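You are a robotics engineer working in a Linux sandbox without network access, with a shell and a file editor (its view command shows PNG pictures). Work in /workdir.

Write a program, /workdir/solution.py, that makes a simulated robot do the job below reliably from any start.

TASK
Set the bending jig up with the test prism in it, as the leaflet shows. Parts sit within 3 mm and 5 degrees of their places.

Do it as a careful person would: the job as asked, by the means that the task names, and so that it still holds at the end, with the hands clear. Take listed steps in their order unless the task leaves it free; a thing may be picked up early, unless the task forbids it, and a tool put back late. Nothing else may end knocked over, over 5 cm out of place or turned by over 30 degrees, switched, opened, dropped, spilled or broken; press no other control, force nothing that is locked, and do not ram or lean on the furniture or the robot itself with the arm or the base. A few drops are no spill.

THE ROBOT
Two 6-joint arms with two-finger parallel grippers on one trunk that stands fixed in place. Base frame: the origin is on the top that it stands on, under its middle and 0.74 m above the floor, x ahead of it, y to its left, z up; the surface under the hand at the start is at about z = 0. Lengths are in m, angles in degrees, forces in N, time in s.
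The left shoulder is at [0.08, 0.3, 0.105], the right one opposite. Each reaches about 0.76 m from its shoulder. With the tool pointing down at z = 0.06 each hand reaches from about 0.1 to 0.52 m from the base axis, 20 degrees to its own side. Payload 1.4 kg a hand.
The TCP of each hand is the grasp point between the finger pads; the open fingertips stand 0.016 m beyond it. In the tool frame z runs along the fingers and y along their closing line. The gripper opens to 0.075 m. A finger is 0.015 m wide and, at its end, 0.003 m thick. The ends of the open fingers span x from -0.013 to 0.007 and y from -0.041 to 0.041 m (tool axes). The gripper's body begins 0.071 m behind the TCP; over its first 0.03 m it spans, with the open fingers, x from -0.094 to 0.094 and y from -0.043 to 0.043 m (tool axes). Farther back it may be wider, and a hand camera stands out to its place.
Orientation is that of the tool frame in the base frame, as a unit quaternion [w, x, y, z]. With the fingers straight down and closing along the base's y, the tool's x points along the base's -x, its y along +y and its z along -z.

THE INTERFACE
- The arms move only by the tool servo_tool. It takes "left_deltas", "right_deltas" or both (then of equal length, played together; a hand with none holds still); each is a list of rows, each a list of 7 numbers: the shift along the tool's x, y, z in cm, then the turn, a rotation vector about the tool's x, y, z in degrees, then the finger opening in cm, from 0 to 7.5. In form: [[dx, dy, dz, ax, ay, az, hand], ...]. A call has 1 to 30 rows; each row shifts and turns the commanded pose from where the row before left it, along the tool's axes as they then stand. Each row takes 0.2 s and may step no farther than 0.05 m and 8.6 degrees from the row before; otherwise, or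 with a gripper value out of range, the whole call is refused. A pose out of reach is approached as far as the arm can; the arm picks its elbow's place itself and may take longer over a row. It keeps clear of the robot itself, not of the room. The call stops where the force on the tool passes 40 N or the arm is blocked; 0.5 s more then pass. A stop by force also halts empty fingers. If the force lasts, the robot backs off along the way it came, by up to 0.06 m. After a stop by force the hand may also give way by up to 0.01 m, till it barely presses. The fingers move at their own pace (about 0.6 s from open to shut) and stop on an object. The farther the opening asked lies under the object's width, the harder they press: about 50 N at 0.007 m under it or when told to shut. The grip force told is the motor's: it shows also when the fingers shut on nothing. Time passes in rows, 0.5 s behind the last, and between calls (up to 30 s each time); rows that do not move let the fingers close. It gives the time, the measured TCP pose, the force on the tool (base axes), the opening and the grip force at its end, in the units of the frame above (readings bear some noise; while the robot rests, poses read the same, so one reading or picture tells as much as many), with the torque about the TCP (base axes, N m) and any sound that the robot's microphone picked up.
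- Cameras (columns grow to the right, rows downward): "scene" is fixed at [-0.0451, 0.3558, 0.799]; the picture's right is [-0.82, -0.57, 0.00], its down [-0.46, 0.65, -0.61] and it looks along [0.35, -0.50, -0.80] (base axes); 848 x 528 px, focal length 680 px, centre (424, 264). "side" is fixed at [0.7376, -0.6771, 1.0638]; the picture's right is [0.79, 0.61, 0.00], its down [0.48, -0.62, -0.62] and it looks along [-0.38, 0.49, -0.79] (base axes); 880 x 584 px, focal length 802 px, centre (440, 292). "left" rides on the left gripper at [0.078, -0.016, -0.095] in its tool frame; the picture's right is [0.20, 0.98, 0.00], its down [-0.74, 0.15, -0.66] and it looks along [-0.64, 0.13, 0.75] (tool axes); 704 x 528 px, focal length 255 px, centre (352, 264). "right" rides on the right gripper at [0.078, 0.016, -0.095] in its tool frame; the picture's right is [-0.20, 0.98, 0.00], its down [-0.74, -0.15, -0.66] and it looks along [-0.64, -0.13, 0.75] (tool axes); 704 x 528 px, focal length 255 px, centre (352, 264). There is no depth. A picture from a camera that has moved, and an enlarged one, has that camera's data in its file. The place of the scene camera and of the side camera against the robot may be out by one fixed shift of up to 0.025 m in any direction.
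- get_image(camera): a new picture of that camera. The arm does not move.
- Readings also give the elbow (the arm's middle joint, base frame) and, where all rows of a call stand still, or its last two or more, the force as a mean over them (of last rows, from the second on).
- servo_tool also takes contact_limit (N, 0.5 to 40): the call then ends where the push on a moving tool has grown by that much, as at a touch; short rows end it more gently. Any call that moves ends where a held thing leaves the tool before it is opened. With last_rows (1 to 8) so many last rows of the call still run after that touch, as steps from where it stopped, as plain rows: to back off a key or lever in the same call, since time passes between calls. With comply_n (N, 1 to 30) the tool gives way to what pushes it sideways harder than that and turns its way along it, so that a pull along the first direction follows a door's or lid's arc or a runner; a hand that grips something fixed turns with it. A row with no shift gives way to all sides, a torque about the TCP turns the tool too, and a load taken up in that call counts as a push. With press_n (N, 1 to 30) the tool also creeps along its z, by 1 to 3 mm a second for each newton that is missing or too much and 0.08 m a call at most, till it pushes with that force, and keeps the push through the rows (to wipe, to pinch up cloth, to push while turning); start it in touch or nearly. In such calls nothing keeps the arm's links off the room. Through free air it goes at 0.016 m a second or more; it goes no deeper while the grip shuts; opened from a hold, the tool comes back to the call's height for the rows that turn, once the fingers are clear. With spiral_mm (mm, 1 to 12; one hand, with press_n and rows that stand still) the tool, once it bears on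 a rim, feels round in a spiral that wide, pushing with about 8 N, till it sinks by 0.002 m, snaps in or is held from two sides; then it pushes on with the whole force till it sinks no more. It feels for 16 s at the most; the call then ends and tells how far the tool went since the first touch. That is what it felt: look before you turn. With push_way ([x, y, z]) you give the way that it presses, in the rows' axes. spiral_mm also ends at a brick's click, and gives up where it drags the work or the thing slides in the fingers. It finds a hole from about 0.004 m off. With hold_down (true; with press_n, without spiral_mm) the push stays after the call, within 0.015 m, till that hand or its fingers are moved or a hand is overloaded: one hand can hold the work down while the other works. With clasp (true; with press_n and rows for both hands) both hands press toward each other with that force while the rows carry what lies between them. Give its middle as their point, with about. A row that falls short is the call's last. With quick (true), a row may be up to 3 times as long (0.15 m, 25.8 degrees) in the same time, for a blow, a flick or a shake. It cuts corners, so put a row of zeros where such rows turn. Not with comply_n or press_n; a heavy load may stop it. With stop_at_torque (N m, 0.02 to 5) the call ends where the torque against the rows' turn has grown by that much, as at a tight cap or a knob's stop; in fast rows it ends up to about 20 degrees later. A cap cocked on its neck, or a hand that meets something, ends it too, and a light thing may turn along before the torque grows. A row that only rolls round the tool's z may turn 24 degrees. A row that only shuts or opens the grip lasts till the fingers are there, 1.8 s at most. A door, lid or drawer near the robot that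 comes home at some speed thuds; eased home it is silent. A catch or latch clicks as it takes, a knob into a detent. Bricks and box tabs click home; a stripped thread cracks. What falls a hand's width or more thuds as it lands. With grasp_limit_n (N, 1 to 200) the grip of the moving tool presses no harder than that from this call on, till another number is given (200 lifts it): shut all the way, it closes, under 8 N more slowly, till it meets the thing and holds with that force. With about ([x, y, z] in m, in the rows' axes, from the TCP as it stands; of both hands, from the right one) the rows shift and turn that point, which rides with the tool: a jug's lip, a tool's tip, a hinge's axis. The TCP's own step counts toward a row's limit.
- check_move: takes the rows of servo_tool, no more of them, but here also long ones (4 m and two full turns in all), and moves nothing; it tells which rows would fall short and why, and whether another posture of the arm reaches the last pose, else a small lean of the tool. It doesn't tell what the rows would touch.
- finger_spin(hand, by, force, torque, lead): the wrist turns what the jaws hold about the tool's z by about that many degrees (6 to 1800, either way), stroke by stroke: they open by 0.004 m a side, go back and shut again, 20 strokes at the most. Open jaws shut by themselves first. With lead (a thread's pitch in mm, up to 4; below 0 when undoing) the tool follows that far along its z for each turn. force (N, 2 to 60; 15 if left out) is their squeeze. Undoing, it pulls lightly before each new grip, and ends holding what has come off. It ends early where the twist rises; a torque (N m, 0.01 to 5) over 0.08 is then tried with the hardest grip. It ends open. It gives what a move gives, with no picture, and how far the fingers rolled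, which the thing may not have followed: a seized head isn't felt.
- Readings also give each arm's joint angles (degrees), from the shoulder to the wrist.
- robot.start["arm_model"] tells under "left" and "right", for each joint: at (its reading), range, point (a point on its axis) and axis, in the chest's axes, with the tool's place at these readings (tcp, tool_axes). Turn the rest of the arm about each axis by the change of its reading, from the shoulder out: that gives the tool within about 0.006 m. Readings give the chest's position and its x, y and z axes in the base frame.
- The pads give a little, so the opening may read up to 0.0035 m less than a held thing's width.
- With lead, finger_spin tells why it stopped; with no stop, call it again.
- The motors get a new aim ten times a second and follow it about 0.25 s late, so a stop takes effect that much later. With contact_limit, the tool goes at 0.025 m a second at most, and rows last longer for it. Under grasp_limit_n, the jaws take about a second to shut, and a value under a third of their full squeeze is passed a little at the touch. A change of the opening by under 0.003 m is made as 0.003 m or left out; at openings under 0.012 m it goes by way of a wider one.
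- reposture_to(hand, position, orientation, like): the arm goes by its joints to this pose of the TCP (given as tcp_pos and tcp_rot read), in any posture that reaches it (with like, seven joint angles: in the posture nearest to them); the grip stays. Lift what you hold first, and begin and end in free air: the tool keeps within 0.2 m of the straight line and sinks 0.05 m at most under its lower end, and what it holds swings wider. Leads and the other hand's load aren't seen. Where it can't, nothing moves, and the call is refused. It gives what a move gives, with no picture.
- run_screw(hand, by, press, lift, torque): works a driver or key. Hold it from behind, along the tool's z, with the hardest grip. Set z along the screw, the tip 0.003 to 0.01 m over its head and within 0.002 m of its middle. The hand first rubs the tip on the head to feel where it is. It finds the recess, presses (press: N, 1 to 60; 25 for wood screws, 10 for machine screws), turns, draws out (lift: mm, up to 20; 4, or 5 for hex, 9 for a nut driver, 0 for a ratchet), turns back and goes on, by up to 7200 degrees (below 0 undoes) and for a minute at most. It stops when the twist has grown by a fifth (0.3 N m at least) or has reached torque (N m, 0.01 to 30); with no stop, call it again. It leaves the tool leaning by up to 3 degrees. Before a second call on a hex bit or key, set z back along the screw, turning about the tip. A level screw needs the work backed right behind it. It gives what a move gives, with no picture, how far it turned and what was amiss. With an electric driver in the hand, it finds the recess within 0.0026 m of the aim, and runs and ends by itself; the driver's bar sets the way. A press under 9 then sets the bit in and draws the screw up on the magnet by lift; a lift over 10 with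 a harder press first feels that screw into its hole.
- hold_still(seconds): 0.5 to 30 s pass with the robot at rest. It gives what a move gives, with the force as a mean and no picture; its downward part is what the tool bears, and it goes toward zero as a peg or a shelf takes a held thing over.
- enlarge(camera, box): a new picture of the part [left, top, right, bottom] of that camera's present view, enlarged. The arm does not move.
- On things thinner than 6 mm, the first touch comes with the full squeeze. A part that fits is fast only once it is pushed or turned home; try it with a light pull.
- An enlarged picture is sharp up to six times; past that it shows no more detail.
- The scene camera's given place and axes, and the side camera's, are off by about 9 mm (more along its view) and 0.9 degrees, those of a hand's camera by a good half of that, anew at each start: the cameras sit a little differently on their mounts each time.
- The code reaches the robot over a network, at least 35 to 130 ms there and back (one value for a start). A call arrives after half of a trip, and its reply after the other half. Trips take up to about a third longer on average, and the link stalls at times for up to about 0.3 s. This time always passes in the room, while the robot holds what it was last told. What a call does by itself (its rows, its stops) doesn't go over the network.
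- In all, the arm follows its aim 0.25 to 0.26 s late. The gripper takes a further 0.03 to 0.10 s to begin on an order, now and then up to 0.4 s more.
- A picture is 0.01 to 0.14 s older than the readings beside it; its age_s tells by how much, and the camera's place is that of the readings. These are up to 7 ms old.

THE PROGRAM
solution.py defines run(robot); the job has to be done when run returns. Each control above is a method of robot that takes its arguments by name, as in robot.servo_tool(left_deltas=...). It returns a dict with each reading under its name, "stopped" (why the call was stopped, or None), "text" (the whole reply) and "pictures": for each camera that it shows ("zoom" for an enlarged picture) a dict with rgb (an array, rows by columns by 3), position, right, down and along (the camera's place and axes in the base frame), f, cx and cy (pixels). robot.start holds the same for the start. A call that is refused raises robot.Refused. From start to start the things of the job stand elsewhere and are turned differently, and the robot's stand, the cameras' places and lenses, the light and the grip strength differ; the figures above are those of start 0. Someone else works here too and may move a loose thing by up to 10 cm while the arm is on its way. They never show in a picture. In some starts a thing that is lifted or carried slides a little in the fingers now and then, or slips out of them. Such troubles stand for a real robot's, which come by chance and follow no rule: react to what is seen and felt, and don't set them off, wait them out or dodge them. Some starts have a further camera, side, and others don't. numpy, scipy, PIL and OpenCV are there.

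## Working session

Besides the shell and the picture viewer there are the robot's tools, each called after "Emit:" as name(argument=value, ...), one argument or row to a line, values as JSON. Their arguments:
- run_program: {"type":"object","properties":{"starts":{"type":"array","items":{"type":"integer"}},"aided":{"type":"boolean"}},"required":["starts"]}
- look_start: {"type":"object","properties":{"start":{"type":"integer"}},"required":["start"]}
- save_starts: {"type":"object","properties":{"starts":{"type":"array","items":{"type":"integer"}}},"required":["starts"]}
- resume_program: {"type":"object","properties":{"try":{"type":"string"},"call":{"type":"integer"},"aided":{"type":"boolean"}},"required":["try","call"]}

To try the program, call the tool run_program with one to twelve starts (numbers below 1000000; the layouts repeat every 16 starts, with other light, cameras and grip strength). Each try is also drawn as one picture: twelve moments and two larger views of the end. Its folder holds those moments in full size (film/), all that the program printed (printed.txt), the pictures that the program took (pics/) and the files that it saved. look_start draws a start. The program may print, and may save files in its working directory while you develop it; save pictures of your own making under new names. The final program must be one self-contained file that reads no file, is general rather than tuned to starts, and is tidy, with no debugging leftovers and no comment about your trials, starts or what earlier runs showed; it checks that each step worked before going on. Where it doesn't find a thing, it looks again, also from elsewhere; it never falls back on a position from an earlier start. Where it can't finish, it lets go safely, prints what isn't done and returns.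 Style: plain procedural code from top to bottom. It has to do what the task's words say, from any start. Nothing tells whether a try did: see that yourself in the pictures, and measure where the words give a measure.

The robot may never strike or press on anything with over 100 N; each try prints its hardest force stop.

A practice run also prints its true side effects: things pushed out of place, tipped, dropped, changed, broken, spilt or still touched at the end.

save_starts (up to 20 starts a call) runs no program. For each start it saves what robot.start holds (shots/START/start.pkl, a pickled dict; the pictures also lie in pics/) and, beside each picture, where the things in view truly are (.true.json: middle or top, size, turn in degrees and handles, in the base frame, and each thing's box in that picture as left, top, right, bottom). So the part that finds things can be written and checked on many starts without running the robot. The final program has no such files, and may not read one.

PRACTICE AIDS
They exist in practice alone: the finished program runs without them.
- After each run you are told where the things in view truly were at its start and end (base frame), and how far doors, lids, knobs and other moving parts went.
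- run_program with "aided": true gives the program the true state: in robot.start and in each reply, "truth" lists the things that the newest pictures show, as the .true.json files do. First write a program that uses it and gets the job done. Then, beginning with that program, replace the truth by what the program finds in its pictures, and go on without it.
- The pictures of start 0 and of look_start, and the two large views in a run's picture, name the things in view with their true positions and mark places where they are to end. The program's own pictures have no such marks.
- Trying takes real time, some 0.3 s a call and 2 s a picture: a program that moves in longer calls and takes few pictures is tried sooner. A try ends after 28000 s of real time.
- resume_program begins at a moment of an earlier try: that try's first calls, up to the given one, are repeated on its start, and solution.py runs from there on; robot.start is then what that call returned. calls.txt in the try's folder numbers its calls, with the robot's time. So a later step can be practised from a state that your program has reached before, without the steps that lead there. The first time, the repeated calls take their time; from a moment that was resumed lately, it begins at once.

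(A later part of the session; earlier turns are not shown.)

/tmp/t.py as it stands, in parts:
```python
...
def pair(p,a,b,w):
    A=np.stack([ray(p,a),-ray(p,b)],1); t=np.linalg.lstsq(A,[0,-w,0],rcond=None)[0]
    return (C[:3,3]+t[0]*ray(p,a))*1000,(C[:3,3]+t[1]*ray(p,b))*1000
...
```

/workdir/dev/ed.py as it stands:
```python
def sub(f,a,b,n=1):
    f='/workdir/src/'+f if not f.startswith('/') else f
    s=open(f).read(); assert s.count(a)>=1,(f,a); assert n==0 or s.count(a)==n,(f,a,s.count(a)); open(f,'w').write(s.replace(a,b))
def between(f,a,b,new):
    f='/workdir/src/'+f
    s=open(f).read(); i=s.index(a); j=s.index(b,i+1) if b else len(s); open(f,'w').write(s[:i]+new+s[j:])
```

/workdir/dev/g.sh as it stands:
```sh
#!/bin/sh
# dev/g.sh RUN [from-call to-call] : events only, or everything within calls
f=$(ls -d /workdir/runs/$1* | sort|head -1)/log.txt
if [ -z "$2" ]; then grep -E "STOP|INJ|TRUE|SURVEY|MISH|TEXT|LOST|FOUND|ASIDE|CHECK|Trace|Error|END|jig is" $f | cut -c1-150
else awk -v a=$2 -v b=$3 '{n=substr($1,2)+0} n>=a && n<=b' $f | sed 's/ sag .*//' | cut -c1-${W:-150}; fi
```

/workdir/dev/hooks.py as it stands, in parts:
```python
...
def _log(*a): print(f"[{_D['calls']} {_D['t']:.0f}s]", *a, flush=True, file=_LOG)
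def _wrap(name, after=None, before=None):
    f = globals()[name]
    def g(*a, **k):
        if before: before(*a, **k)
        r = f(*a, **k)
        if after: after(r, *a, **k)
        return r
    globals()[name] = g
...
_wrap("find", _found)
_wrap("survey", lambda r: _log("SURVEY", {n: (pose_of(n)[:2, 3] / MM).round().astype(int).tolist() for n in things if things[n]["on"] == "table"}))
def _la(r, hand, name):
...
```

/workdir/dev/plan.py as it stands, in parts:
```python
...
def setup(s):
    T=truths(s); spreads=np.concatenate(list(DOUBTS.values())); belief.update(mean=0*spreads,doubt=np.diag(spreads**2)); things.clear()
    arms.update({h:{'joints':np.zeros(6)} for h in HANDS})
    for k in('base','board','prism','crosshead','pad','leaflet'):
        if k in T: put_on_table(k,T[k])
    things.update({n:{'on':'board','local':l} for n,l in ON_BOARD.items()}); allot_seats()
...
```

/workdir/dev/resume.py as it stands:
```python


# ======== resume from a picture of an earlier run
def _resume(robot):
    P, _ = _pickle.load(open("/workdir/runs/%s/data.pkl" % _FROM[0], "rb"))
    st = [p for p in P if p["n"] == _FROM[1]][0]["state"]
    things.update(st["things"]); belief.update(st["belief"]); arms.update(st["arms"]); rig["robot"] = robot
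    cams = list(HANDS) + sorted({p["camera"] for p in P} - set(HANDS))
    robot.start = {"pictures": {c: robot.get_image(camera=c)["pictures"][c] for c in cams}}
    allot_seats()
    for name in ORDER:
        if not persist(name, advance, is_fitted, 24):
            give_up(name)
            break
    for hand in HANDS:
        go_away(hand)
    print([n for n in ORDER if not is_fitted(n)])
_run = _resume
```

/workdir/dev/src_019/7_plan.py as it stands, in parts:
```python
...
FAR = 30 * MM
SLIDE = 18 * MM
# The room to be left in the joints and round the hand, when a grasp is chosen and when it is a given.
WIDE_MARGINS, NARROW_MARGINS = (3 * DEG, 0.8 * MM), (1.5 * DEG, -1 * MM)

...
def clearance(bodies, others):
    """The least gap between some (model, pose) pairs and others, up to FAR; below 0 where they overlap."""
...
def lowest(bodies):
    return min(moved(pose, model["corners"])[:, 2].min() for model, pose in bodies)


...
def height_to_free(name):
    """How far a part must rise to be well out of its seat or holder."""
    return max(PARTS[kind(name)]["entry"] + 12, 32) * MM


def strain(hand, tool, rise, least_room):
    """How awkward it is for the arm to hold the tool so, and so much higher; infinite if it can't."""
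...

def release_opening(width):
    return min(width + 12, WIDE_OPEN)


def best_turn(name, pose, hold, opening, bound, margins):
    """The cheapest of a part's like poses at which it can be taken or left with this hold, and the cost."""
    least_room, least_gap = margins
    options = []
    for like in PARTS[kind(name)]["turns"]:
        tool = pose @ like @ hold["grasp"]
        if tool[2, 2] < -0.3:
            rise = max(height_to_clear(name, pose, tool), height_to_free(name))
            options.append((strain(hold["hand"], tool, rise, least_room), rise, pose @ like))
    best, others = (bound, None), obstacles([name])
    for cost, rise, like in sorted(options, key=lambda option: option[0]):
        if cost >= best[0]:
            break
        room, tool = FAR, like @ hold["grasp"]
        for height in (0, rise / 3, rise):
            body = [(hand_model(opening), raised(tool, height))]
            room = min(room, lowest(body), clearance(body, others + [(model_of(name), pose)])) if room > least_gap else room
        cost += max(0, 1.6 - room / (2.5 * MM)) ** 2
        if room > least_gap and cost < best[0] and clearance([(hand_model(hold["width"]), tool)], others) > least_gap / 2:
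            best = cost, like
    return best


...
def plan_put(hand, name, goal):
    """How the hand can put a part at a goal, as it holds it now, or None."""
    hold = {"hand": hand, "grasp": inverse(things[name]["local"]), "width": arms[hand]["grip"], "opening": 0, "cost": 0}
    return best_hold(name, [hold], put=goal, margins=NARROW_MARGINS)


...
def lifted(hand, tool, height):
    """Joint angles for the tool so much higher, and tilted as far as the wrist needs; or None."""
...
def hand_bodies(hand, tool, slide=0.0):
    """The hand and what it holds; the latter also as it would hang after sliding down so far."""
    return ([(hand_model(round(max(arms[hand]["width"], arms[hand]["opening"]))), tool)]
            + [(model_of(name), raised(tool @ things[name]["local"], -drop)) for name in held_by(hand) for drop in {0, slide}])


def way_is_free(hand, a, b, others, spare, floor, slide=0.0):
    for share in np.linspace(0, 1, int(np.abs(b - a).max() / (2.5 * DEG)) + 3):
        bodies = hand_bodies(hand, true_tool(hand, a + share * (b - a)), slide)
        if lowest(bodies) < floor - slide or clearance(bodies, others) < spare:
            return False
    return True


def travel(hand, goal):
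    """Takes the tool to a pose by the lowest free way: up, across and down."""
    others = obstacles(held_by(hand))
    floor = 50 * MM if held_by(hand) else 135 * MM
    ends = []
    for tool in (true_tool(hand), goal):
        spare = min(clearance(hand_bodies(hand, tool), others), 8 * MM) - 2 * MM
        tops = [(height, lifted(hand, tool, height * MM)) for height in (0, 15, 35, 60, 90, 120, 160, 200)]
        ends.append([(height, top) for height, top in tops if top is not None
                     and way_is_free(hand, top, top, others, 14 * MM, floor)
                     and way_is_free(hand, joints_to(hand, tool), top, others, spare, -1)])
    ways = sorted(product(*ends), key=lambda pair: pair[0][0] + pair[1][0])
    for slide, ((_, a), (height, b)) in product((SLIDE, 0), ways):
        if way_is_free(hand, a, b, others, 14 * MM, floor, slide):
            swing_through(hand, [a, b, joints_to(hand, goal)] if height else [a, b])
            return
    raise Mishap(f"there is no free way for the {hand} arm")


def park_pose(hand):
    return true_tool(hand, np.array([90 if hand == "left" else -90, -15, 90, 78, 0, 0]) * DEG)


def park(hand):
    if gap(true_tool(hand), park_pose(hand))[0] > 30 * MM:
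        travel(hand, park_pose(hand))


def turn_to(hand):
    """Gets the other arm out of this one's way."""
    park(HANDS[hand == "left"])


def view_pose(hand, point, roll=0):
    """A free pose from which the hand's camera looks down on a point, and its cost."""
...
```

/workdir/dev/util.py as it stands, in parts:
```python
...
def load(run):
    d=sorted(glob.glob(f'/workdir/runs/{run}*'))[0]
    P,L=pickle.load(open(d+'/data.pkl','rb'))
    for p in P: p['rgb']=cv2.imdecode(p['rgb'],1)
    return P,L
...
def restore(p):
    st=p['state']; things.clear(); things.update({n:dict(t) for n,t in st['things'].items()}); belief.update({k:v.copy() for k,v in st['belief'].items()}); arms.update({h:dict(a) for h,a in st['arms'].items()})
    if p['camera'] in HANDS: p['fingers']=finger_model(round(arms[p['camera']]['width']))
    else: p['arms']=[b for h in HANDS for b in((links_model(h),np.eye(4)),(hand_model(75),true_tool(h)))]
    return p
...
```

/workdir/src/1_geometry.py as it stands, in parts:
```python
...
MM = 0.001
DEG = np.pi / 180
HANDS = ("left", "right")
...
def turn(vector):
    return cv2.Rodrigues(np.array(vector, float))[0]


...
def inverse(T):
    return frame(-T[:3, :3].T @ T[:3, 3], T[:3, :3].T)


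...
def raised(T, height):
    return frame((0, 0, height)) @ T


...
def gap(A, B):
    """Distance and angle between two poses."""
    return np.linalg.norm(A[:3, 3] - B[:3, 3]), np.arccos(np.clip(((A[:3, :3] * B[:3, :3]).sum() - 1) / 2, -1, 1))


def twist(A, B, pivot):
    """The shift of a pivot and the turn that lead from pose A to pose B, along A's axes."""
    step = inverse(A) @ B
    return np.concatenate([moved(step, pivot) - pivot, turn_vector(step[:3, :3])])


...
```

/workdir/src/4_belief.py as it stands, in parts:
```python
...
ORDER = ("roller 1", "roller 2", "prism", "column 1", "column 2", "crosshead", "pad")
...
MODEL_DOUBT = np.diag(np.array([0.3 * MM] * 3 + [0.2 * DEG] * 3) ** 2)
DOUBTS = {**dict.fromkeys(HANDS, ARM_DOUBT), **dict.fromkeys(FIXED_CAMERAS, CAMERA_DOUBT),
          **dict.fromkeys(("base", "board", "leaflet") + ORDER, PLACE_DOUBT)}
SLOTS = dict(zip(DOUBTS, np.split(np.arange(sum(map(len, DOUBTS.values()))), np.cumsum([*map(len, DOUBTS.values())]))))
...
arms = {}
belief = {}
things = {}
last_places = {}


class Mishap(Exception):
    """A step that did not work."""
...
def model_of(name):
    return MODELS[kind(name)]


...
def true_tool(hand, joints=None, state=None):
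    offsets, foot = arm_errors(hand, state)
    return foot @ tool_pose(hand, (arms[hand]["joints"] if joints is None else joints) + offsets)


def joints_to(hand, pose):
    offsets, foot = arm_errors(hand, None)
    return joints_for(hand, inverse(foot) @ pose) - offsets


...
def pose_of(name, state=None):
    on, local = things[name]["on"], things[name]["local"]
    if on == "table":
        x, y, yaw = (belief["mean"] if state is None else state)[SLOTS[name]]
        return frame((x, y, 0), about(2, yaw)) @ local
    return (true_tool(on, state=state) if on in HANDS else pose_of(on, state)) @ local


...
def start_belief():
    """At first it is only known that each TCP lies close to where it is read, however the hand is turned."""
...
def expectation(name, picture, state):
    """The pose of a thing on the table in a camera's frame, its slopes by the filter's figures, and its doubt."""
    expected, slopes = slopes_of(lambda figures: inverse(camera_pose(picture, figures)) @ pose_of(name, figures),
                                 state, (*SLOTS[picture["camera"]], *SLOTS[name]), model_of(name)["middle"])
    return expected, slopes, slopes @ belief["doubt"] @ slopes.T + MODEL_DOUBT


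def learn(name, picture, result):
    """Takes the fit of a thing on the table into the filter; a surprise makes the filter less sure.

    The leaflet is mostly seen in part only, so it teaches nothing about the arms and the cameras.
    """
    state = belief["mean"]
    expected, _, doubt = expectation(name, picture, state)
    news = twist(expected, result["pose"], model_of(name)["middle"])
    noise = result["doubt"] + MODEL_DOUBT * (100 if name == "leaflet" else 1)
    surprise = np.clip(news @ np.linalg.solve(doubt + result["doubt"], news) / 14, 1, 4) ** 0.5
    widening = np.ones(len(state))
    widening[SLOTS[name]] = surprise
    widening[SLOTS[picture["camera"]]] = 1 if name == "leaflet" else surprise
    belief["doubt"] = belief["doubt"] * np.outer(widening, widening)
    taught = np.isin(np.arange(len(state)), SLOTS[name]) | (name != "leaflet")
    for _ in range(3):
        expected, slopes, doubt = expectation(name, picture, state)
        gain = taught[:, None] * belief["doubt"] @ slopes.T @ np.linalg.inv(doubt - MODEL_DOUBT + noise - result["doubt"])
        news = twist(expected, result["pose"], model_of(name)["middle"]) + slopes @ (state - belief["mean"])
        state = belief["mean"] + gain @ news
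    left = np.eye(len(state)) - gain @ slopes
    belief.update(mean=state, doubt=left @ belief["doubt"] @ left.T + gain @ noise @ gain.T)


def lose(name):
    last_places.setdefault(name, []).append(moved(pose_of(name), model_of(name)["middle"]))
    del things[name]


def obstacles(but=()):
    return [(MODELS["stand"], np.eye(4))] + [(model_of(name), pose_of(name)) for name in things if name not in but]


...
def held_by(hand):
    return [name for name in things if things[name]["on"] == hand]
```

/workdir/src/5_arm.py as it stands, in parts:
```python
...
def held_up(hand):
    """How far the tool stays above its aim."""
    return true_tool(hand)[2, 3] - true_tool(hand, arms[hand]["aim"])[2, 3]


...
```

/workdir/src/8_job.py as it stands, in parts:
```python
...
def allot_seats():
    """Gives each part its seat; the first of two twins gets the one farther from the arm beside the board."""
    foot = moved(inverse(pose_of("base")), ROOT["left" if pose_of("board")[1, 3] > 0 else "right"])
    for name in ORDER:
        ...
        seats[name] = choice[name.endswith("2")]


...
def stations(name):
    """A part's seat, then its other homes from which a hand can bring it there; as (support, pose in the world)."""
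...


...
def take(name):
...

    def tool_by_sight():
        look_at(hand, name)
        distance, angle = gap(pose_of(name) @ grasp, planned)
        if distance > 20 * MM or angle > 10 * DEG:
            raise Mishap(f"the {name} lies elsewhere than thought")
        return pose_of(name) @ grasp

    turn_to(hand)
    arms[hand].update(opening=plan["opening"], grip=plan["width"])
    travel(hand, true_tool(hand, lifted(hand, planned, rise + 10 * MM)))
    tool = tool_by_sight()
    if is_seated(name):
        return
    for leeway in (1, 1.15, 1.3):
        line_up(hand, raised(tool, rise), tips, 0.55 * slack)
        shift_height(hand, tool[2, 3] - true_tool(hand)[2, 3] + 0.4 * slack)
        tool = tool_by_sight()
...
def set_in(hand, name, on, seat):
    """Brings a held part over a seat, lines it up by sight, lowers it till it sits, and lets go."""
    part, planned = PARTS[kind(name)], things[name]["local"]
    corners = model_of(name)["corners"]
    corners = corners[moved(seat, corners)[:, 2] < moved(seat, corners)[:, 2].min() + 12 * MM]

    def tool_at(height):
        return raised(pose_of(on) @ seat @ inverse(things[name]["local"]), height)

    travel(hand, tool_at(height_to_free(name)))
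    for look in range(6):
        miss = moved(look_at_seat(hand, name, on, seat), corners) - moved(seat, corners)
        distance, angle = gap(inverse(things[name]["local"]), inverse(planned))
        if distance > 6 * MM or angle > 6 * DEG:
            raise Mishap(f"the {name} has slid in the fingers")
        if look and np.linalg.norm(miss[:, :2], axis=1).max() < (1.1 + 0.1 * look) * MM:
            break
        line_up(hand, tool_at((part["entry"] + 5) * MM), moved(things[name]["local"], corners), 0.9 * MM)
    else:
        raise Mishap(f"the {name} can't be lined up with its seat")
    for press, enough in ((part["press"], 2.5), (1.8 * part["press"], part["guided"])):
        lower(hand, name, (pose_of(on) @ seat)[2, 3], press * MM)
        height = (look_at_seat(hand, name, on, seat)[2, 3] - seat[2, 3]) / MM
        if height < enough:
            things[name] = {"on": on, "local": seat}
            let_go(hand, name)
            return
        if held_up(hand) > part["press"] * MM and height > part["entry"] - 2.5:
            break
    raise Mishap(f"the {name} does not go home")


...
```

```bash
cd /workdir; cat > /tmp/e.py <<'EOF'
exec(open('/workdir/dev/ed.py').read())
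between('4_belief.py','def learn(','def lose(','''def learn(name, picture, result):
    """Takes the fit of a thing on the table into the filter; a surprise makes the filter less sure.

    The leaflet is mostly seen in part only, so its fits count little and teach nothing about other things.
    """
    state, rough = belief["mean"], name == "leaflet"
    taught = np.isin(np.arange(len(state)), SLOTS[name]) | (not rough)
    expected, slopes, doubt = expectation(name, picture, state)
    news = twist(expected, result["pose"], model_of(name)["middle"])
    surprise = np.clip(news @ np.linalg.solve(doubt + result["doubt"], news) / 14, 1, 4)
    widening = np.where(taught & slopes.any(0), np.sqrt(surprise), 1)
    belief["doubt"] = belief["doubt"] * np.outer(widening, widening)
    for _ in range(3):
        expected, slopes, doubt = expectation(name, picture, state)
        gain = taught[:, None] * (belief["doubt"] @ slopes.T @ np.linalg.inv(doubt))
        news = twist(expected, result["pose"], model_of(name)["middle"]) + slopes @ (state - belief["mean"])
        state = belief["mean"] + gain @ news
    left, noise = np.eye(len(state)) - gain @ slopes, result["doubt"] + MODEL_DOUBT * (400 if rough else 1)
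    belief.update(mean=state, doubt=left @ belief["doubt"] @ left.T + gain @ noise @ gain.T)


''')
between('7_plan.py','def way_is_free(','def park_pose(','''def travel(hand, goal):
    """Takes the tool to a pose by the lowest free way: up, across and down, if need be with the arm drawn in.

    Lifting doesn't get it away from tall things, so there it keeps about the room that its ends leave.
    """
    tall = obstacles([name for name in things if name != "leaflet"])
    low = obstacles(held_by(hand) + ["leaflet"])[1:]
    tools, floor = (true_tool(hand), goal), 50 * MM if held_by(hand) else 135 * MM
    tall_spare = min(14 * MM, *(clearance(hand_bodies(hand, tool), tall) - 8 * MM for tool in tools))

    def is_free(corners, spare=14 * MM, floor=floor, slide=0.0):
        for a, b in zip(corners, corners[1:]):
            for share in np.linspace(0, 1, int(np.abs(b - a).max() / (2.5 * DEG)) + 2):
                bodies = hand_bodies(hand, true_tool(hand, a + share * (b - a)), slide)
                if lowest(bodies) < floor - slide or clearance(bodies, low) < spare or clearance(bodies, tall) < tall_spare:
                    return False
        return True

    ends = []
    for tool in tools:
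        spare = min(clearance(hand_bodies(hand, tool), low), 8 * MM) - 2 * MM
        tops = [(height, lifted(hand, tool, height * MM)) for height in (0, 15, 35, 60, 90, 120, 160, 200)]
        ends.append([(height, top) for height, top in tops
                     if top is not None and is_free([top, top]) and is_free([joints_to(hand, tool), top], spare, -1)])
    ways = sorted(product(*ends), key=lambda pair: pair[0][0] + pair[1][0])
    for slide, drawn_in, ((_, a), (height, b)) in product((SLIDE, 0), (False, True), ways):
        corners = [a, np.array([(a[0] + b[0]) / 2, *PARKED, (a[5] + b[5]) / 2]), b] if drawn_in else [a, b]
        if is_free(corners, slide=slide):
            swing_through(hand, corners + [joints_to(hand, goal)] * bool(height))
            return
    raise Mishap(f"there is no free way for the {hand} arm")


''')
sub('7_plan.py','''np.array([90 if hand == "left" else -90, -15, 90, 78, 0, 0]) * DEG)''','''np.array([np.pi / 2 if hand == "left" else -np.pi / 2, *PARKED, 0]))''')
sub('7_plan.py','''SLIDE = 18 * MM
''','''SLIDE = 18 * MM
PARKED = np.array([-15, 90, 78, 0]) * DEG
''')
sub('7_plan.py','''def release_opening(''','''def wear(name, hand, tool):
    """The cost of coming back to a tool pose that has been tried for a part, so that other ways get their turn."""
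    gaps = [gap(tool, pose) for other, pose in tried_poses.get(name, []) if other == hand]
    return 0.4 * sum(distance < 20 * MM and angle < 8 * DEG for distance, angle in gaps)


def release_opening(''')
sub('7_plan.py','''            options.append((strain(hold["hand"], tool, rise, least_room), rise, pose @ like))''',
'''            cost = strain(hold["hand"], tool, rise, least_room)
            if cost < bound:
                options.append((cost + wear(name, hold["hand"], tool), rise, pose @ like))''')
sub('4_belief.py','''last_places = {}
''','''last_places = {}
tried_poses = {}
''')
sub('8_job.py','''    turn_to(hand)
    arms[hand].update(opening=plan["opening"]''','''    tried_poses.setdefault(name, []).append((hand, planned))
    turn_to(hand)
    arms[hand].update(opening=plan["opening"]''')
sub('8_job.py','''    travel(hand, tool_at(height_to_free(name)))
''','''    tried_poses[name].append((hand, tool_at(0)))
    travel(hand, tool_at(height_to_free(name)))
''')
sub('8_job.py','''        if held_up(hand) > part["press"] * MM and height > part["entry"] - 2.5:''','''        if held_up(hand) > part["press"] * MM and abs(height - part["entry"]) < 2:''')
sub('/workdir/dev/hooks.py','''_wrap("survey", lambda r: _log("SURVEY", {n: (pose_of(n)[:2, 3] / MM).round().astype(int).tolist() for n in things if things[n]["on"] == "table"}))''',
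'''_wrap("survey", lambda r: (_log("SURVEY", {n: (pose_of(n)[:2, 3] / MM).round().astype(int).tolist() for n in things if things[n]["on"] == "table"}), _log("ARMS", *[f"{(belief['mean'][SLOTS[h]][:6]/DEG).round(1)} {(belief['mean'][SLOTS[h]][12:15]/MM).round()}" for h in HANDS])))''')
sub('/workdir/dev/plan.py','spreads=np.concatenate(list(DOUBTS.values())); belief.update(mean=0*spreads,doubt=np.diag(spreads**2));','start_belief();')
sub('/workdir/dev/resume.py','things.update(st["things"]);','tried_poses.update({n: [] for n in ORDER}); things.update(st["things"]);')
sub('/workdir/dev/g.sh','STOP|INJ','STOP|ARMS|INJ')
EOF
python3 /tmp/e.py; ./build.sh; cat > /tmp/d.py <<'EOF'
exec(open('/workdir/dev/util.py').read())
start_belief(); print(np.sqrt(np.diag(belief['doubt']))[SLOTS['left']]/np.array([DEG]*12+[MM]*3+[DEG]*2))
P,_=load('019_start103'); p=[p for p in P if p['state']['call']==69][0]; restore(p); allot_seats()
name='roller 2'; hand='right'
on,pose=next(stations(name)); plan=plan_put(hand,name,pose)
goal=raised(plan['put']@inverse(things[name]['local']),height_to_free(name))
swing_through=lambda h,c: print((np.array(c)/DEG).round())
import time; t=time.time(); travel(hand,goal); print(time.time()-t)
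EOF
python3 /tmp/d.py; W=110 dev/g.sh 019_start100 60 92 | grep -vE "fit #|cand"
```

```text
1926 solution.py
[ 0.98  0.98  0.98  2.39  2.14  2.59  0.2   0.2   0.2   0.2   0.2   0.2  11.27  9.51  9.87  0.7   1.07]
[[ -7.  14.  67.  85.   1. -17.]
 [ 71.   7.  98.  78.  -0. -60.]
 [ 72.   8. 105.  70.  -0. -60.]]
0.35112833976745605
[60 150s]   fingers right 22 22.3 0.0
[61 151s]   shift r z=62 err [1.4 0.9 2.2] 0.7 F [-5. -6. -4.] w=22.3
[62 151s] CHECK roller 1 [-0.  -0.   0.2] 0.4
[62 151s] PLAN roller 1 ('left', 0.55, [-34, 39, 68, 50, -11, -31], [-22, 30, 83, 43, -7, -20], [4.0, 0.0, 9.0
[65 168s]   swing r z=245 err [-0.3  0.5 -0.4] 0.7 F [-0. -2.  6.] w=22.3
[67 181s]   swing l z=80 err [0.4 1.4 4.9] 0.8 F [ 1. -2.  2.] w=23.9
[68 181s] CHECK roller 1 [ 0.2 -0.1  0.4] 0.6
[69 184s]   swing l z=70 err [-1.3 -1.2  1. ] 0.1 F [-1. -1.  2.] w=23.9
[70 186s]   swing l z=70 err [-0.4  0.6 -1.7] 0.2 F [-3.  1.  1.] w=23.9
[71 188s]   shift l z=46 err [-0.1  0.2 -0.7] 0.3 F [ 1. -2.  2.] w=23.9
[72 188s] CHECK roller 1 [ 0.1 -0.   0.3] 0.7
[73 189s]   shift l z=47 err [-0.1  0.2 -0.8] 0.4 F [ 0. -1.  2.] w=23.9
[74 191s]   shift l z=73 err [ 1.7 -0.4 -0.2] 0.4 F [-7.  4. -1.] w=23.9
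[75 193s]   swing l z=70 err [1.4 1.6 1.9] 0.5 F [-0. -1.  3.] w=23.9
[76 195s]   swing l z=70 err [-0.7  0.1 -1. ] 0.2 F [ 1. -1.  2.] w=23.9
[77 197s]   shift l z=46 err [-0.6 -0.1 -1.6] 0.4 F [ 0. -2.  2.] w=23.9
[78 197s] CHECK roller 1 [ 0.3 -0.1  0.2] 0.6
[79 199s]   shift l z=72 err [ 1.4 -1.2 -1.2] 0.3 F [-8.  5. -4.] w=23.9
[80 201s]   swing l z=70 err [-1.  -2.1 -0.8] 0.5 F [-1. -1.  3.] w=23.9
[81 204s]   swing l z=70 err [ 0.2  0.4 -1.8] 0.3 F [-4.  2. -1.] w=23.9
[82 205s]   shift l z=46 err [-0.9  1.6 -4.2] 0.7 F [ 5. -4.  3.] w=23.9
[83 205s] CHECK roller 1 [ 0.1 -0.1  0.2] 0.6
[84 207s]   shift l z=72 err [ 2.1  0.  -0.5] 0.1 F [-8.  4. -3.] w=23.9
[84 207s] MISHAP the fingers don't get to the roller 1
[84 207s] PLAN roller 1 ('left', 0.22, [-27, 45, 59, 58, 4, -27], [-19, 40, 66, 60, -4, -18], [-1.0, 0.0, 12.0
[85 212s]   swing l z=82 err [-1.1  0.5 -3. ] 0.3 F [-6.  2. -2.] w=23.9
[86 212s] CHECK roller 1 [ 0.4 -0.4  0.4] 0.9
[87 215s]   swing l z=72 err [-0.4  0.6 -1.2] 0.4 F [-5.  1. -0.] w=23.9
[88 216s]   shift l z=49 err [ 0.9 -0.3  1.5] 0.2 F [11. -6.  2.] w=23.9
[89 216s] CHECK roller 1 [ 0.3 -0.3  0.3] 1.0
[90 218s]   shift l z=46 err [ 1.3 -0.5  3.4] 0.1 F [ 4. -3.  2.] w=23.9
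[91 219s]   shift l z=44 err [1.  0.  1.7] 0.3 F [ 7. -4.  2.] w=23.9
[92 220s]   fingers left 0 8.5 57.1
```

Emit:
run_program(
  starts=[112,113,114,115,116,117,118,119,120,121,122,123],
)

```text
start 112: the simulator could not run this start; take another

start 113: the program ran to its end; ended at 484 s after 200 calls; force stops 0; side effects: none; picture: runs/021_start113/film.png
truly, at the start (base frame, m): bending jig base middle [0.342, -0.003, 0.026], turned 30.0 degrees; support roller middle [0.425, -0.31, 0.021], turned -114.0 degrees; guide column middle [0.426, -0.223, 0.063], turned -114.0 degrees; support roller middle [0.403, -0.361, 0.021], turned -114.0 degrees; guide column middle [0.49, -0.251, 0.063], turned -114.0 degrees; test prism middle [0.356, 0.369, 0.02], turned 127.0 degrees; crosshead middle [0.503, 0.256, 0.019], turned 177.0 degrees; pressure pad middle [0.15, 0.08, 0.011], turned 132.0 degrees; jig parts board middle [0.434, -0.292, 0.016], turned -114.0 degrees; leaflet middle [0.694, -0.032, 0.133], turned -88.0 degrees
truly, at the end (base frame, m): bending jig base middle [0.342, -0.003, 0.026], turned 30.0 degrees; support roller middle [0.385, 0.022, 0.035], turned -150.0 degrees; guide column middle [0.371, -0.053, 0.073], turned -91.0 degrees; support roller middle [0.298, -0.028, 0.035], turned 30.0 degrees; guide column middle [0.314, 0.048, 0.073], turned -60.0 degrees; test prism middle [0.342, -0.003, 0.06], turned -150.0 degrees; crosshead middle [0.343, -0.003, 0.099], turned -150.0 degrees; pressure pad middle [0.343, -0.002, 0.122], turned 96.0 degrees
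Trying again, as the pad is not where it should be.
The jig is set up.

start 114: the simulator could not run this start; take another

start 115: the program ran to its end; ended at 584 s after 250 calls; force stops 0; side effects: none; picture: runs/021_start115/film.png
truly, at the start (base frame, m): bending jig base middle [0.323, -0.036, 0.026], turned -68.0 degrees; support roller middle [0.426, -0.378, 0.021], turned -102.0 degrees; guide column middle [0.409, -0.293, 0.063], turned -102.0 degrees; support roller middle [0.415, -0.432, 0.021], turned -102.0 degrees; guide column middle [0.477, -0.307, 0.063], turned -102.0 degrees; test prism middle [0.284, 0.299, 0.02], turned 31.0 degrees; crosshead middle [0.472, 0.345, 0.019], turned 119.0 degrees; pressure pad middle [0.582, 0.196, 0.011], turned 105.0 degrees; jig parts board middle [0.43, -0.358, 0.016], turned -102.0 degrees; leaflet middle [0.649, -0.137, 0.133], turned -95.0 degrees
truly, at the end (base frame, m): bending jig base middle [0.323, -0.036, 0.026], turned -68.0 degrees; support roller middle [0.304, 0.011, 0.035], turned -67.0 degrees; guide column middle [0.269, -0.058, 0.073], turned -48.0 degrees; support roller middle [0.342, -0.083, 0.035], turned -68.0 degrees; guide column middle [0.377, -0.014, 0.073], turned -58.0 degrees; test prism middle [0.323, -0.035, 0.06], turned -68.0 degrees; crosshead middle [0.323, -0.036, 0.099], turned 112.0 degrees; pressure pad middle [0.323, -0.037, 0.122], turned 63.0 degrees
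Trying again, as the pad is not where it should be.
The jig is set up.

start 116: the program ran to its end; ended at 776 s after 317 calls; force stops 0; side effects: none; picture: runs/021_start116/film.png
truly, at the start (base frame, m): bending jig base middle [0.49, 0.105, 0.026], turned -92.0 degrees; support roller middle [0.345, -0.3, 0.021], turned -80.0 degrees; guide column middle [0.297, -0.227, 0.063], turned -80.0 degrees; support roller middle [0.354, -0.354, 0.021], turned -80.0 degrees; guide column middle [0.366, -0.215, 0.063], turned -80.0 degrees; test prism middle [0.335, 0.127, 0.02], turned -103.0 degrees; crosshead middle [0.311, -0.048, 0.019], turned 159.0 degrees; pressure pad middle [0.299, 0.281, 0.011], turned 63.0 degrees; jig parts board middle [0.342, -0.28, 0.016], turned -80.0 degrees; leaflet middle [0.731, 0.001, 0.133], turned -88.0 degrees
truly, at the end (base frame, m): bending jig base middle [0.49, 0.105, 0.026], turned -92.0 degrees; support roller middle [0.492, 0.155, 0.035], turned 88.0 degrees; guide column middle [0.433, 0.107, 0.073], turned -52.0 degrees; support roller middle [0.488, 0.055, 0.035], turned -92.0 degrees; guide column middle [0.549, 0.104, 0.073], turned -42.0 degrees; test prism middle [0.491, 0.105, 0.06], turned 88.0 degrees; crosshead middle [0.491, 0.106, 0.099], turned -92.0 degrees; pressure pad middle [0.492, 0.105, 0.122], turned 52.0 degrees
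Trying again, as the roller 1 can't be made out in the fingers.
Trying again, as the roller 1 can't be made out in the fingers.
Trying again, as the roller 1 can't be made out in the fingers.
Trying again, as the roller 1 has slid in the fingers.
Trying again, as the roller 1 can't be made out in the fingers.
Trying again, as the roller 1 can't be made out in the fingers.
Trying again, as the right arm was stopped: its way is out of reach.
The jig is set up.

start 117: the program ran to its end; ended at 462 s after 197 calls; force stops 0; side effects: none; picture: runs/021_start117/film.png
truly, at the start (base frame, m): bending jig base middle [0.245, -0.071, 0.026], turned 178.0 degrees; support roller middle [0.29, -0.402, 0.021], turned -76.0 degrees; guide column middle [0.237, -0.333, 0.063], turned -76.0 degrees; support roller middle [0.304, -0.456, 0.021], turned -76.0 degrees; guide column middle [0.305, -0.316, 0.063], turned -77.0 degrees; test prism middle [0.151, 0.121, 0.02], turned 117.0 degrees; crosshead middle [0.358, 0.154, 0.019], turned -115.0 degrees; pressure pad middle [0.435, 0.252, 0.011], turned 75.0 degrees; jig parts board middle [0.286, -0.383, 0.016], turned -76.0 degrees; leaflet middle [0.582, -0.169, 0.133], turned -78.0 degrees
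truly, at the end (base frame, m): bending jig base middle [0.245, -0.071, 0.026], turned 178.0 degrees; support roller middle [0.295, -0.072, 0.035], turned -2.0 degrees; guide column middle [0.244, -0.129, 0.073], turned -22.0 degrees; support roller middle [0.195, -0.069, 0.035], turned -2.0 degrees; guide column middle [0.248, -0.013, 0.073], turned -13.0 degrees; test prism middle [0.244, -0.072, 0.06], turned -2.0 degrees; crosshead middle [0.247, -0.071, 0.099], turned 178.0 degrees; pressure pad middle [0.247, -0.071, 0.122], turned 14.0 degrees; jig parts board middle [0.286, -0.383, 0.016], turned -76.0 degrees
Trying again, as the crosshead is not where it should be.
The jig is set up.

start 118: the program ran to its end; ended at 473 s after 193 calls; force stops 0; side effects: none; picture: runs/021_start118/film.png
truly, at the start (base frame, m): bending jig base middle [0.406, -0.002, 0.026], turned 21.0 degrees; support roller middle [0.36, -0.279, 0.021], turned -80.0 degrees; guide column middle [0.311, -0.207, 0.063], turned -80.0 degrees; support roller middle [0.37, -0.333, 0.021], turned -80.0 degrees; guide column middle [0.38, -0.194, 0.063], turned -80.0 degrees; test prism middle [0.37, 0.363, 0.02], turned 4.0 degrees; crosshead middle [0.182, 0.049, 0.019], turned -30.0 degrees; pressure pad middle [0.49, 0.21, 0.011], turned -90.0 degrees; jig parts board middle [0.356, -0.26, 0.016], turned -80.0 degrees; leaflet middle [0.676, 0.064, 0.133], turned -92.0 degrees
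truly, at the end (base frame, m): bending jig base middle [0.406, -0.002, 0.026], turned 21.0 degrees; support roller middle [0.453, 0.016, 0.035], turned -159.0 degrees; guide column middle [0.427, -0.056, 0.073], turned -69.0 degrees; support roller middle [0.36, -0.019, 0.035], turned 21.0 degrees; guide column middle [0.385, 0.052, 0.073], turned -49.0 degrees; test prism middle [0.407, -0.001, 0.06], turned -159.0 degrees; crosshead middle [0.407, -0.002, 0.099], turned 21.0 degrees; pressure pad middle [0.407, -0.002, 0.122], turned -123.0 degrees
The jig is set up.

start 119: the program ran to its end; ended at 468 s after 193 calls; force stops 0; side effects: none; picture: runs/021_start119/film.png
truly, at the start (base frame, m): bending jig base middle [0.208, -0.014, 0.026], turned 36.0 degrees; support roller middle [0.384, -0.299, 0.021], turned -84.0 degrees; guide column middle [0.342, -0.223, 0.063], turned -84.0 degrees; support roller middle [0.389, -0.354, 0.021], turned -84.0 degrees; guide column middle [0.411, -0.216, 0.063], turned -84.0 degrees; test prism middle [0.229, 0.361, 0.02], turned -5.0 degrees; crosshead middle [0.398, 0.261, 0.019], turned -42.0 degrees; pressure pad middle [0.356, 0.146, 0.011], turned 89.0 degrees; jig parts board middle [0.382, -0.279, 0.016], turned -84.0 degrees; leaflet middle [0.624, -0.059, 0.133], turned -101.0 degrees
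truly, at the end (base frame, m): bending jig base middle [0.208, -0.014, 0.026], turned 36.0 degrees; support roller middle [0.248, 0.015, 0.035], turned 36.0 degrees; guide column middle [0.243, -0.061, 0.073], turned -44.0 degrees; support roller middle [0.168, -0.044, 0.035], turned 36.0 degrees; guide column middle [0.175, 0.033, 0.073], turned -24.0 degrees; test prism middle [0.208, -0.014, 0.06], turned -144.0 degrees; crosshead middle [0.21, -0.014, 0.099], turned -144.0 degrees; pressure pad middle [0.21, -0.014, 0.122], turned 52.0 degrees
The jig is set up.

start 120: the program ran to its end; ended at 635 s after 260 calls; force stops 0; side effects: none; picture: runs/021_start120/film.png
truly, at the start (base frame, m): bending jig base middle [0.45, 0.119, 0.026], turned -33.0 degrees; support roller middle [0.292, -0.227, 0.021], turned -117.0 degrees; guide column middle [0.298, -0.139, 0.063], turned -117.0 degrees; support roller middle [0.267, -0.275, 0.021], turned -117.0 degrees; guide column middle [0.36, -0.172, 0.063], turned -117.0 degrees; test prism middle [0.146, 0.152, 0.02], turned -88.0 degrees; crosshead middle [0.395, 0.298, 0.019], turned 90.0 degrees; pressure pad middle [0.577, 0.281, 0.011], turned 78.0 degrees; jig parts board middle [0.301, -0.209, 0.016], turned -117.0 degrees; leaflet middle [0.696, -0.001, 0.133], turned -89.0 degrees
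truly, at the end (base frame, m): bending jig base middle [0.45, 0.119, 0.026], turned -33.0 degrees; support roller middle [0.492, 0.092, 0.035], turned -33.0 degrees; guide column middle [0.418, 0.071, 0.073], turned -107.0 degrees; support roller middle [0.408, 0.148, 0.035], turned -33.0 degrees; guide column middle [0.482, 0.168, 0.073], turned -73.0 degrees; test prism middle [0.45, 0.12, 0.06], turned -33.0 degrees; crosshead middle [0.45, 0.12, 0.099], turned 146.0 degrees; pressure pad middle [0.451, 0.12, 0.122], turned 61.0 degrees
The jig is set up.

start 121: the program ran to its end; ended at 472 s after 203 calls; force stops 0; side effects: none; picture: runs/021_start121/film.png
truly, at the start (base frame, m): bending jig base middle [0.325, -0.077, 0.026], turned -19.0 degrees; support roller middle [0.451, -0.417, 0.021], turned -83.0 degrees; guide column middle [0.407, -0.342, 0.063], turned -83.0 degrees; support roller middle [0.458, -0.471, 0.021], turned -83.0 degrees; guide column middle [0.476, -0.333, 0.063], turned -83.0 degrees; test prism middle [0.196, 0.155, 0.02], turned -7.0 degrees; crosshead middle [0.5, 0.16, 0.019], turned 27.0 degrees; pressure pad middle [0.314, 0.227, 0.011], turned 129.0 degrees; jig parts board middle [0.449, -0.397, 0.016], turned -83.0 degrees
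truly, at the end (base frame, m): bending jig base middle [0.325, -0.077, 0.026], turned -19.0 degrees; support roller middle [0.373, -0.093, 0.035], turned -19.0 degrees; guide column middle [0.307, -0.133, 0.073], turned -39.0 degrees; support roller middle [0.277, -0.061, 0.035], turned -19.0 degrees; guide column middle [0.344, -0.023, 0.073], turned -36.0 degrees; test prism middle [0.326, -0.077, 0.06], turned -19.0 degrees; crosshead middle [0.326, -0.078, 0.099], turned -19.0 degrees; pressure pad middle [0.326, -0.078, 0.122], turned 53.0 degrees
The jig is set up.

start 122: the program ran to its end; ended at 480 s after 194 calls; force stops 0; side effects: none; picture: runs/021_start122/film.png
truly, at the start (base frame, m): bending jig base middle [0.398, -0.096, 0.026], turned 4.0 degrees; support roller middle [0.466, -0.377, 0.021], turned -65.0 degrees; guide column middle [0.401, -0.317, 0.063], turned -68.0 degrees; support roller middle [0.489, -0.426, 0.021], turned -65.0 degrees; guide column middle [0.463, -0.29, 0.063], turned -65.0 degrees; test prism middle [0.234, 0.153, 0.02], turned -141.0 degrees; crosshead middle [0.432, 0.108, 0.019], turned -88.0 degrees; pressure pad middle [0.569, 0.319, 0.011], turned 170.0 degrees; jig parts board middle [0.457, -0.359, 0.016], turned -65.0 degrees; leaflet middle [0.73, -0.08, 0.133], turned -90.0 degrees
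truly, at the end (base frame, m): bending jig base middle [0.398, -0.096, 0.026], turned 4.0 degrees; support roller middle [0.448, -0.091, 0.035], turned 4.0 degrees; guide column middle [0.402, -0.153, 0.073], turned -46.0 degrees; support roller middle [0.347, -0.099, 0.035], turned 4.0 degrees; guide column middle [0.394, -0.038, 0.073], turned -25.0 degrees; test prism middle [0.399, -0.096, 0.06], turned -176.0 degrees; crosshead middle [0.399, -0.096, 0.099], turned 4.0 degrees; pressure pad middle [0.399, -0.096, 0.122], turned 125.0 degrees
The jig is set up.

start 123: the program ran to its end; ended at 483 s after 190 calls; force stops 0; side effects: none; picture: runs/021_start123/film.png
truly, at the start (base frame, m): bending jig base middle [0.256, 0.097, 0.026], turned 124.0 degrees; support roller middle [0.333, -0.238, 0.021], turned -114.0 degrees; guide column middle [0.334, -0.15, 0.063], turned -114.0 degrees; support roller middle [0.31, -0.288, 0.021], turned -114.0 degrees; guide column middle [0.398, -0.179, 0.063], turned -114.0 degrees; test prism middle [0.317, 0.41, 0.02], turned 109.0 degrees; crosshead middle [0.498, 0.473, 0.019], turned -136.0 degrees; pressure pad middle [0.451, 0.351, 0.011], turned 108.0 degrees; jig parts board middle [0.341, -0.219, 0.016], turned -114.0 degrees; leaflet middle [0.724, 0.005, 0.133], turned -91.0 degrees
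truly, at the end (base frame, m): bending jig base middle [0.256, 0.097, 0.026], turned 123.0 degrees; support roller middle [0.228, 0.139, 0.035], turned -57.0 degrees; guide column middle [0.208, 0.066, 0.073], turned -76.0 degrees; support roller middle [0.284, 0.056, 0.035], turned -57.0 degrees; guide column middle [0.305, 0.13, 0.073], turned -66.0 degrees; test prism middle [0.257, 0.097, 0.06], turned -57.0 degrees; crosshead middle [0.257, 0.099, 0.099], turned -56.0 degrees; pressure pad middle [0.257, 0.099, 0.122], turned 58.0 degrees
The jig is set up.
```

```bash
cd /workdir; cp -r src dev/src_021; ls runs | grep -E "^02"| tr '\n' ' '; ls runs/021_start112 runs/021_start114 2>&1 | head; grep -h -E "SURVEY|ARMS" runs/021*/log.txt | sed "s/.*SURVEY.*\('base': [^]]*]\).*/\1/" | paste - - | cut -c1-150; grep -ho "SURVEY.*" runs/021*/log.txt | grep -o "'leaflet': [^]]*]" | tr '\n' ' '; echo; W=120 dev/g.sh 021_start116 32 75 | grep -vE "fit #.*base|cand"
```

```text
021_start112 021_start113 021_start114 021_start115 021_start116 021_start117 021_start118 021_start119 021_start120 021_start121 021_start122 021_start123 runs/021_start112:
log.txt
pics
printed.txt
solution.py

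runs/021_start114:
log.txt
pics
printed.txt
'base': [229, -64]	[36 96s] ARMS [ 0.1 -0.1 -0.3 -2.7  0.2 -1.3] [-13.   1.  -1.] [-0.1  0.3 -0.4 -0.6 -0.9  0.8] [-3. -2. -2.]
'base': [343, -3]	[27 87s] ARMS [ 0.1  0.2  0.4  1.3 -1.4 -0.7] [ 6. -4.  0.] [-0.2  0.4  0.2  1.4 -1.9 -0.2] [ 9. -4. -2.]
'base': [345, 16]	[31 88s] ARMS [-0.1  0.1 -0.2 -1.9  0.2  1.1] [-8.  1. -1.] [ 0.2  0.3 -0.  -1.7  0.2 -0.2] [-8.  1.  0.]
'base': [325, -36]	[32 90s] ARMS [-0.1  0.  -0.2 -1.6 -1.2  2.4] [-7. -4. -2.] [-0.1  0.1  0.3  1.3 -0.6 -1.4] [ 9.  0. -1.]
'base': [490, 103]	[30 90s] ARMS [-0.4  0.4  0.7  4.   0.5  0.7] [19.  4.  2.] [-0.2 -0.3  0.1  0.1 -1.4 -2. ] [ 1. -3. -3.]
'base': [244, -72]	[34 102s] ARMS [0.4 0.5 0.3 1.  3.2 1.9] [ 6.  4. -1.] [ 0.6  0.3  0.1 -0.5 -0.6  1.9] [ 0. -5. -1.]
'base': [406, -3]	[28 91s] ARMS [0.  0.5 0.3 1.8 1.1 2.2] [8. 2. 0.] [ 0.5  0.1 -0.1 -0.9  1.4 -1.8] [-5.  2. -2.]
'base': [209, -16]	[32 93s] ARMS [ 0.2  0.5  0.1 -0.2 -0.4 -2.3] [-2. -1. -0.] [ 0.3  0.4 -0.1 -3.6 -0.7  4.9] [-12.  -5.  -1.]
'base': [450, 120]	[32 93s] ARMS [ 0.1  0.3 -0.2 -2.4  0.7  0.4] [-11.   1.  -0.] [ 0.3  0.2 -0.   0.7  0.7  1.8] [ 4. -0. -3.]
'base': [325, -78]	[32 96s] ARMS [-0.6  0.1 -0.4 -3.4 -1.4  2.8] [-16.  -3.  -2.] [-0.  -0.1  0.2  1.7 -0.7 -1.5] [ 7. -1. -4.]
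'base': [398, -96]	[30 93s] ARMS [ 0.7  0.5 -0.1 -1.1  3.5 -3.9] [-5.  8. -2.] [ 0.1  0.2  0.3  2.6 -0.  -0.7] [12. -0. -3.]
'base': [257, 97]	[31 90s] ARMS [-0.  -0.4 -0.  -1.8 -1.3 -0.1] [-8. -5. -1.] [ 0.2 -0.   0.1  0.7 -0.2  1.1] [ 5. -3.  0.]
'leaflet': [677, -71] 'leaflet': [695, -31] 'leaflet': [701, -3] 'leaflet': [652, -135] 'leaflet': [731, -4] 'leaflet': [583, -166] 'leaflet': [676, 61] 'leaflet': [627, -56] 'leaflet': [700, 4] 'leaflet': [690, -108] 'leaflet': [730, -78] 'leaflet': [727, 6] 
[32 99s]   fit #16 right f367 board s=0.80 sh=0.69 chi=2 [ 0.2  3.9 -1. ] [ 0.   0.1 -0.1]
[32 99s]   fit #16 right f367 board s=0.80 sh=0.69 chi=1 [ 0.2  3.9 -1. ] [ 0.   0.1 -0.1]
[32 99s]   fit #16 right f367 roller s=0.83 sh=1.00 chi=0 [-0.   0.2  0.4] [-0.2 -0.2 -0. ]
[33 101s]   swing r z=54 err [-1.6 -1.1 -0.6] 0.3 F [ 1. -1.  2.] w=24.2
[34 103s]   swing r z=54 err [ 1.4 -1.5 -0.1] 0.4 F [ 3. -3.  4.] w=24.2
[35 106s]   swing r z=54 err [ 0.3 -0.   0.8] 0.4 F [ 1. -2.  3.] w=24.2
[36 107s]   shift r z=29 err [-0.2  1.9  0.1] 0.3 F [ 1. -1.  2.] w=24.2
[37 107s]   fit #17 right f255 board s=0.75 sh=0.77 chi=1 [-0.1 -0.5  0.1] [ 0.1 -0.2  0. ]
[37 107s]   fit #17 right f255 board s=0.75 sh=0.77 chi=0 [-0.1 -0.5  0.1] [ 0.1 -0.2  0. ]
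[37 107s]   fit #17 right f255 roller s=0.79 sh=0.95 chi=0 [ 0.  -0.4 -0.5] [-0.2  0.4 -0. ]
[38 109s]   fingers right 0 8.5 57.1
[39 111s]   shift r z=61 err [-0.6  1.1 -1.9] 0.4 F [ 1.  1. -4.] w=8.5
[40 111s]   fit #18 right f848 roller s=0.93 sh=0.75 chi=0 [-0.7 -0.  -0.2] [-0.  -0.2 -0. ]
[40 111s]   fit #18 right f848 roller s=0.93 sh=0.75 chi=0 [-0.8  0.  -0.4] [-0.  -0.2  0. ]
[40 111s] PLAN roller 1 None
[40 111s] PLAN roller 1 ('right', 1.04, [45, 49, 59, 43, 29, 42], [3.0, -0.0, 7.0], 0)
[42 120s]   swing r z=74 err [-0.6 -0.3  0.9] 0.4 F [-1. -3.  1.] w=8.5
[43 120s]   fit #19 right f395 roller s=0.81 sh=0.74 chi=0 [-0.2  0.1 -0.6] [ 0.1 -0.2  0. ]
[43 120s]   fit #19 right f395 roller s=0.81 sh=0.74 chi=0 [-0.3  0.1 -0.8] [ 0.1 -0.2  0. ]
[43 120s]   SEAT roller 1 [ 0.3 -0.1 32.2] [-0.2  0.2  0.1]
[44 124s]   swing r z=65 err [-1.8  0.9 -0.5] 0.2 F [ -9. -12.  -3.] w=8.5
[45 126s]   swing r z=65 err [2.2 0.7 1.8] 0.2 F [-3. -3. -0.] w=8.5
[46 128s]   swing r z=65 err [0.4 0.8 1.7] 0.4 F [2. 1. 1.] w=8.5
[47 130s]   swing r z=65 err [-1.5 -0.7 -0.7] 0.3 F [-7. -9. -2.] w=8.5
[48 133s]   swing r z=65 err [-0.7 -0.8  0.6] 0.2 F [-3. -6. -0.] w=8.5
[49 133s]   fit #20 right f375 roller s=0.88 sh=0.75 chi=0 [-0.1  0.1 -0.6] [0.1 0.1 0. ]
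[49 133s]   fit #20 right f375 roller s=0.88 sh=0.75 chi=0 [-0.1  0.1 -0.9] [0.1 0.1 0. ]
[49 133s]   SEAT roller 1 [ 0.7 -1.  23.8] [-0.1 -0.1  0.1]
[50 136s]   swing r z=65 err [ 0.4  0.9 -0.5] 0.1 F [1. 1. 1.] w=8.5
[51 138s]   swing r z=65 err [-0.4 -0.1  3. ] 0.3 F [1. 1. 1.] w=8.5
[52 138s]   fit #21 right f376 roller s=0.88 sh=0.77 chi=0 [-0.1  0.  -0.2] [0. 0. 0.]
[52 138s]   fit #21 right f376 roller s=0.88 sh=0.77 chi=0 [-0.1  0.  -0.3] [0. 0. 0.]
[52 138s]   SEAT roller 1 [ 0.3 -0.6 25.8] [ 0.2  0.1 -0.1]
[53 141s]   shift r z=58 err [-1.   0.3  2. ] 0.1 F [1. 1. 2.] w=8.5
[54 142s]   shift r z=51 err [-1.3  0.8  1.6] 0.1 F [1. 1. 2.] w=8.5
[55 143s]   shift r z=45 err [-1.6  0.3  2.3] 0.3 F [-0. -1.  2.] w=8.5
[56 145s]   shift r z=40 err [-1.4  0.3  3.6] 0.4 F [ 0. -0.  2.] w=8.5
[57 146s]   shift r z=37 err [-1.  -0.2  3.8] 0.5 F [-1. -1.  4.] w=8.5
[58 146s]   fit #22 right f350 roller s=0.00 sh=0.00 chi=0 [0. 0. 0.] [0. 0. 0.]
[58 146s]   fit #22 right f350 roller s=0.75 sh=0.10 chi=1 [-3.3 -0.   0.7] [ 0.  -8.2  0. ]
[58 146s]   fit #22 right f350 roller s=0.75 sh=0.10 chi=1 [-3.3 -0.   0.7] [ 0.  -8.2  0. ]
[59 146s]   fit #23 right f255 roller s=0.00 sh=0.00 chi=0 [0. 0. 0.] [0. 0. 0.]
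[59 146s]   fit #23 right f255 roller s=0.34 sh=0.28 chi=1 [-7.5 -0.  -2.7] [ 0.   6.2 -0. ]
[59 146s]   fit #23 right f255 roller s=0.34 sh=0.28 chi=1 [-7.5 -0.  -2.7] [ 0.   6.2 -0. ]
[59 146s] MISHAP the roller 1 can't be made out in the fingers
[60 149s]   shift r z=79 err [0.6 1.7 1.4] 0.7 F [-4. -4. -2.] w=8.5
[60 149s] PLAN roller 1 None
[60 149s] PLAN roller 1 ('right', 1.1, [43, 42, 73, 30, 22, 44], [4.0, 0.0, 6.0], 0)
[61 154s]   swing r z=74 err [ 1.  -1.4  0.1] 0.4 F [-1. -1.  1.] w=8.5
[62 154s]   fit #24 right f373 roller s=0.82 sh=0.77 chi=0 [-0.  -0.  -0.2] [-0.  0. -0.]
[62 154s]   fit #24 right f373 roller s=0.82 sh=0.77 chi=0 [-0.  -0.  -0.3] [-0.  0. -0.]
[62 154s]   SEAT roller 1 [ 1.6  1.  31.3] [ 0.1 -0.4  0.1]
[63 157s]   swing r z=65 err [-0.4  1.  -2.9] 0.2 F [-5. -5. -1.] w=8.5
[64 159s]   swing r z=65 err [0.7 0.9 1.8] 0.3 F [0. 0. 2.] w=8.5
[65 162s]   swing r z=65 err [ 0.3 -0.6 -0.6] 0.2 F [-0.  0.  2.] w=8.5
[66 162s]   fit #25 right f342 roller s=0.87 sh=0.77 chi=0 [-0.3  0.1 -0.2] [-0.  -0.4  0. ]
[66 162s]   fit #25 right f342 roller s=0.87 sh=0.76 chi=0 [-0.3  0.1 -0.3] [-0.  -0.4  0. ]
[66 162s]   SEAT roller 1 [ 1.   0.4 22.6] [ 0.3  0.1 -0.2]
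[67 164s]   shift r z=54 err [-0.5 -0.8  2.2] 0.1 F [1. 1. 3.] w=8.5
[68 166s]   shift r z=47 err [-1.7  0.1  4. ] 0.2 F [0. 0. 2.] w=8.5
[69 167s]   shift r z=44 err [-1.4  0.3  4. ] 0.2 F [-0.  0.  3.] w=8.5
[70 168s]   shift r z=41 err [-1.2 -0.6  6.1] 0.6 F [2. 3. 6.] w=8.5
[71 169s]   shift r z=40 err [-1.8 -0.2  7.9] 0.7 F [2. 2. 7.] w=8.5
[72 169s]   fit #26 right f325 roller s=0.98 sh=0.09 chi=0 [ 0.  -0.  -0.2] [ 0.   0.7 -0. ]
[72 169s]   fit #26 right f325 roller s=0.99 sh=0.09 chi=0 [ 0.  -0.  -0.6] [ 0.   0.7 -0. ]
[73 169s]   fit #27 right f255 roller s=0.98 sh=0.10 chi=0 [-0.1 -0.  -0.2] [ 0.   0.9 -0. ]
[73 169s]   fit #27 right f255 roller s=0.98 sh=0.11 chi=0 [-0.1 -0.  -0.5] [ 0.  1. -0.]
[73 169s] MISHAP the roller 1 can't be made out in the fingers
[74 173s]   shift r z=70 err [-1.2  0.1 -6.9] 0.8 F [-2. -2. -3.] w=8.5
[74 173s] PLAN roller 1 None
[74 173s] PLAN roller 1 ('right', 1.42, [45, 49, 58, 44, 29, 42], [4.0, 0.0, 5.0], 0)
[75 178s]   swing r z=74 err [-0.7  0.2  2.7] 0.4 F [ 1. -0.  1.] w=8.5
```

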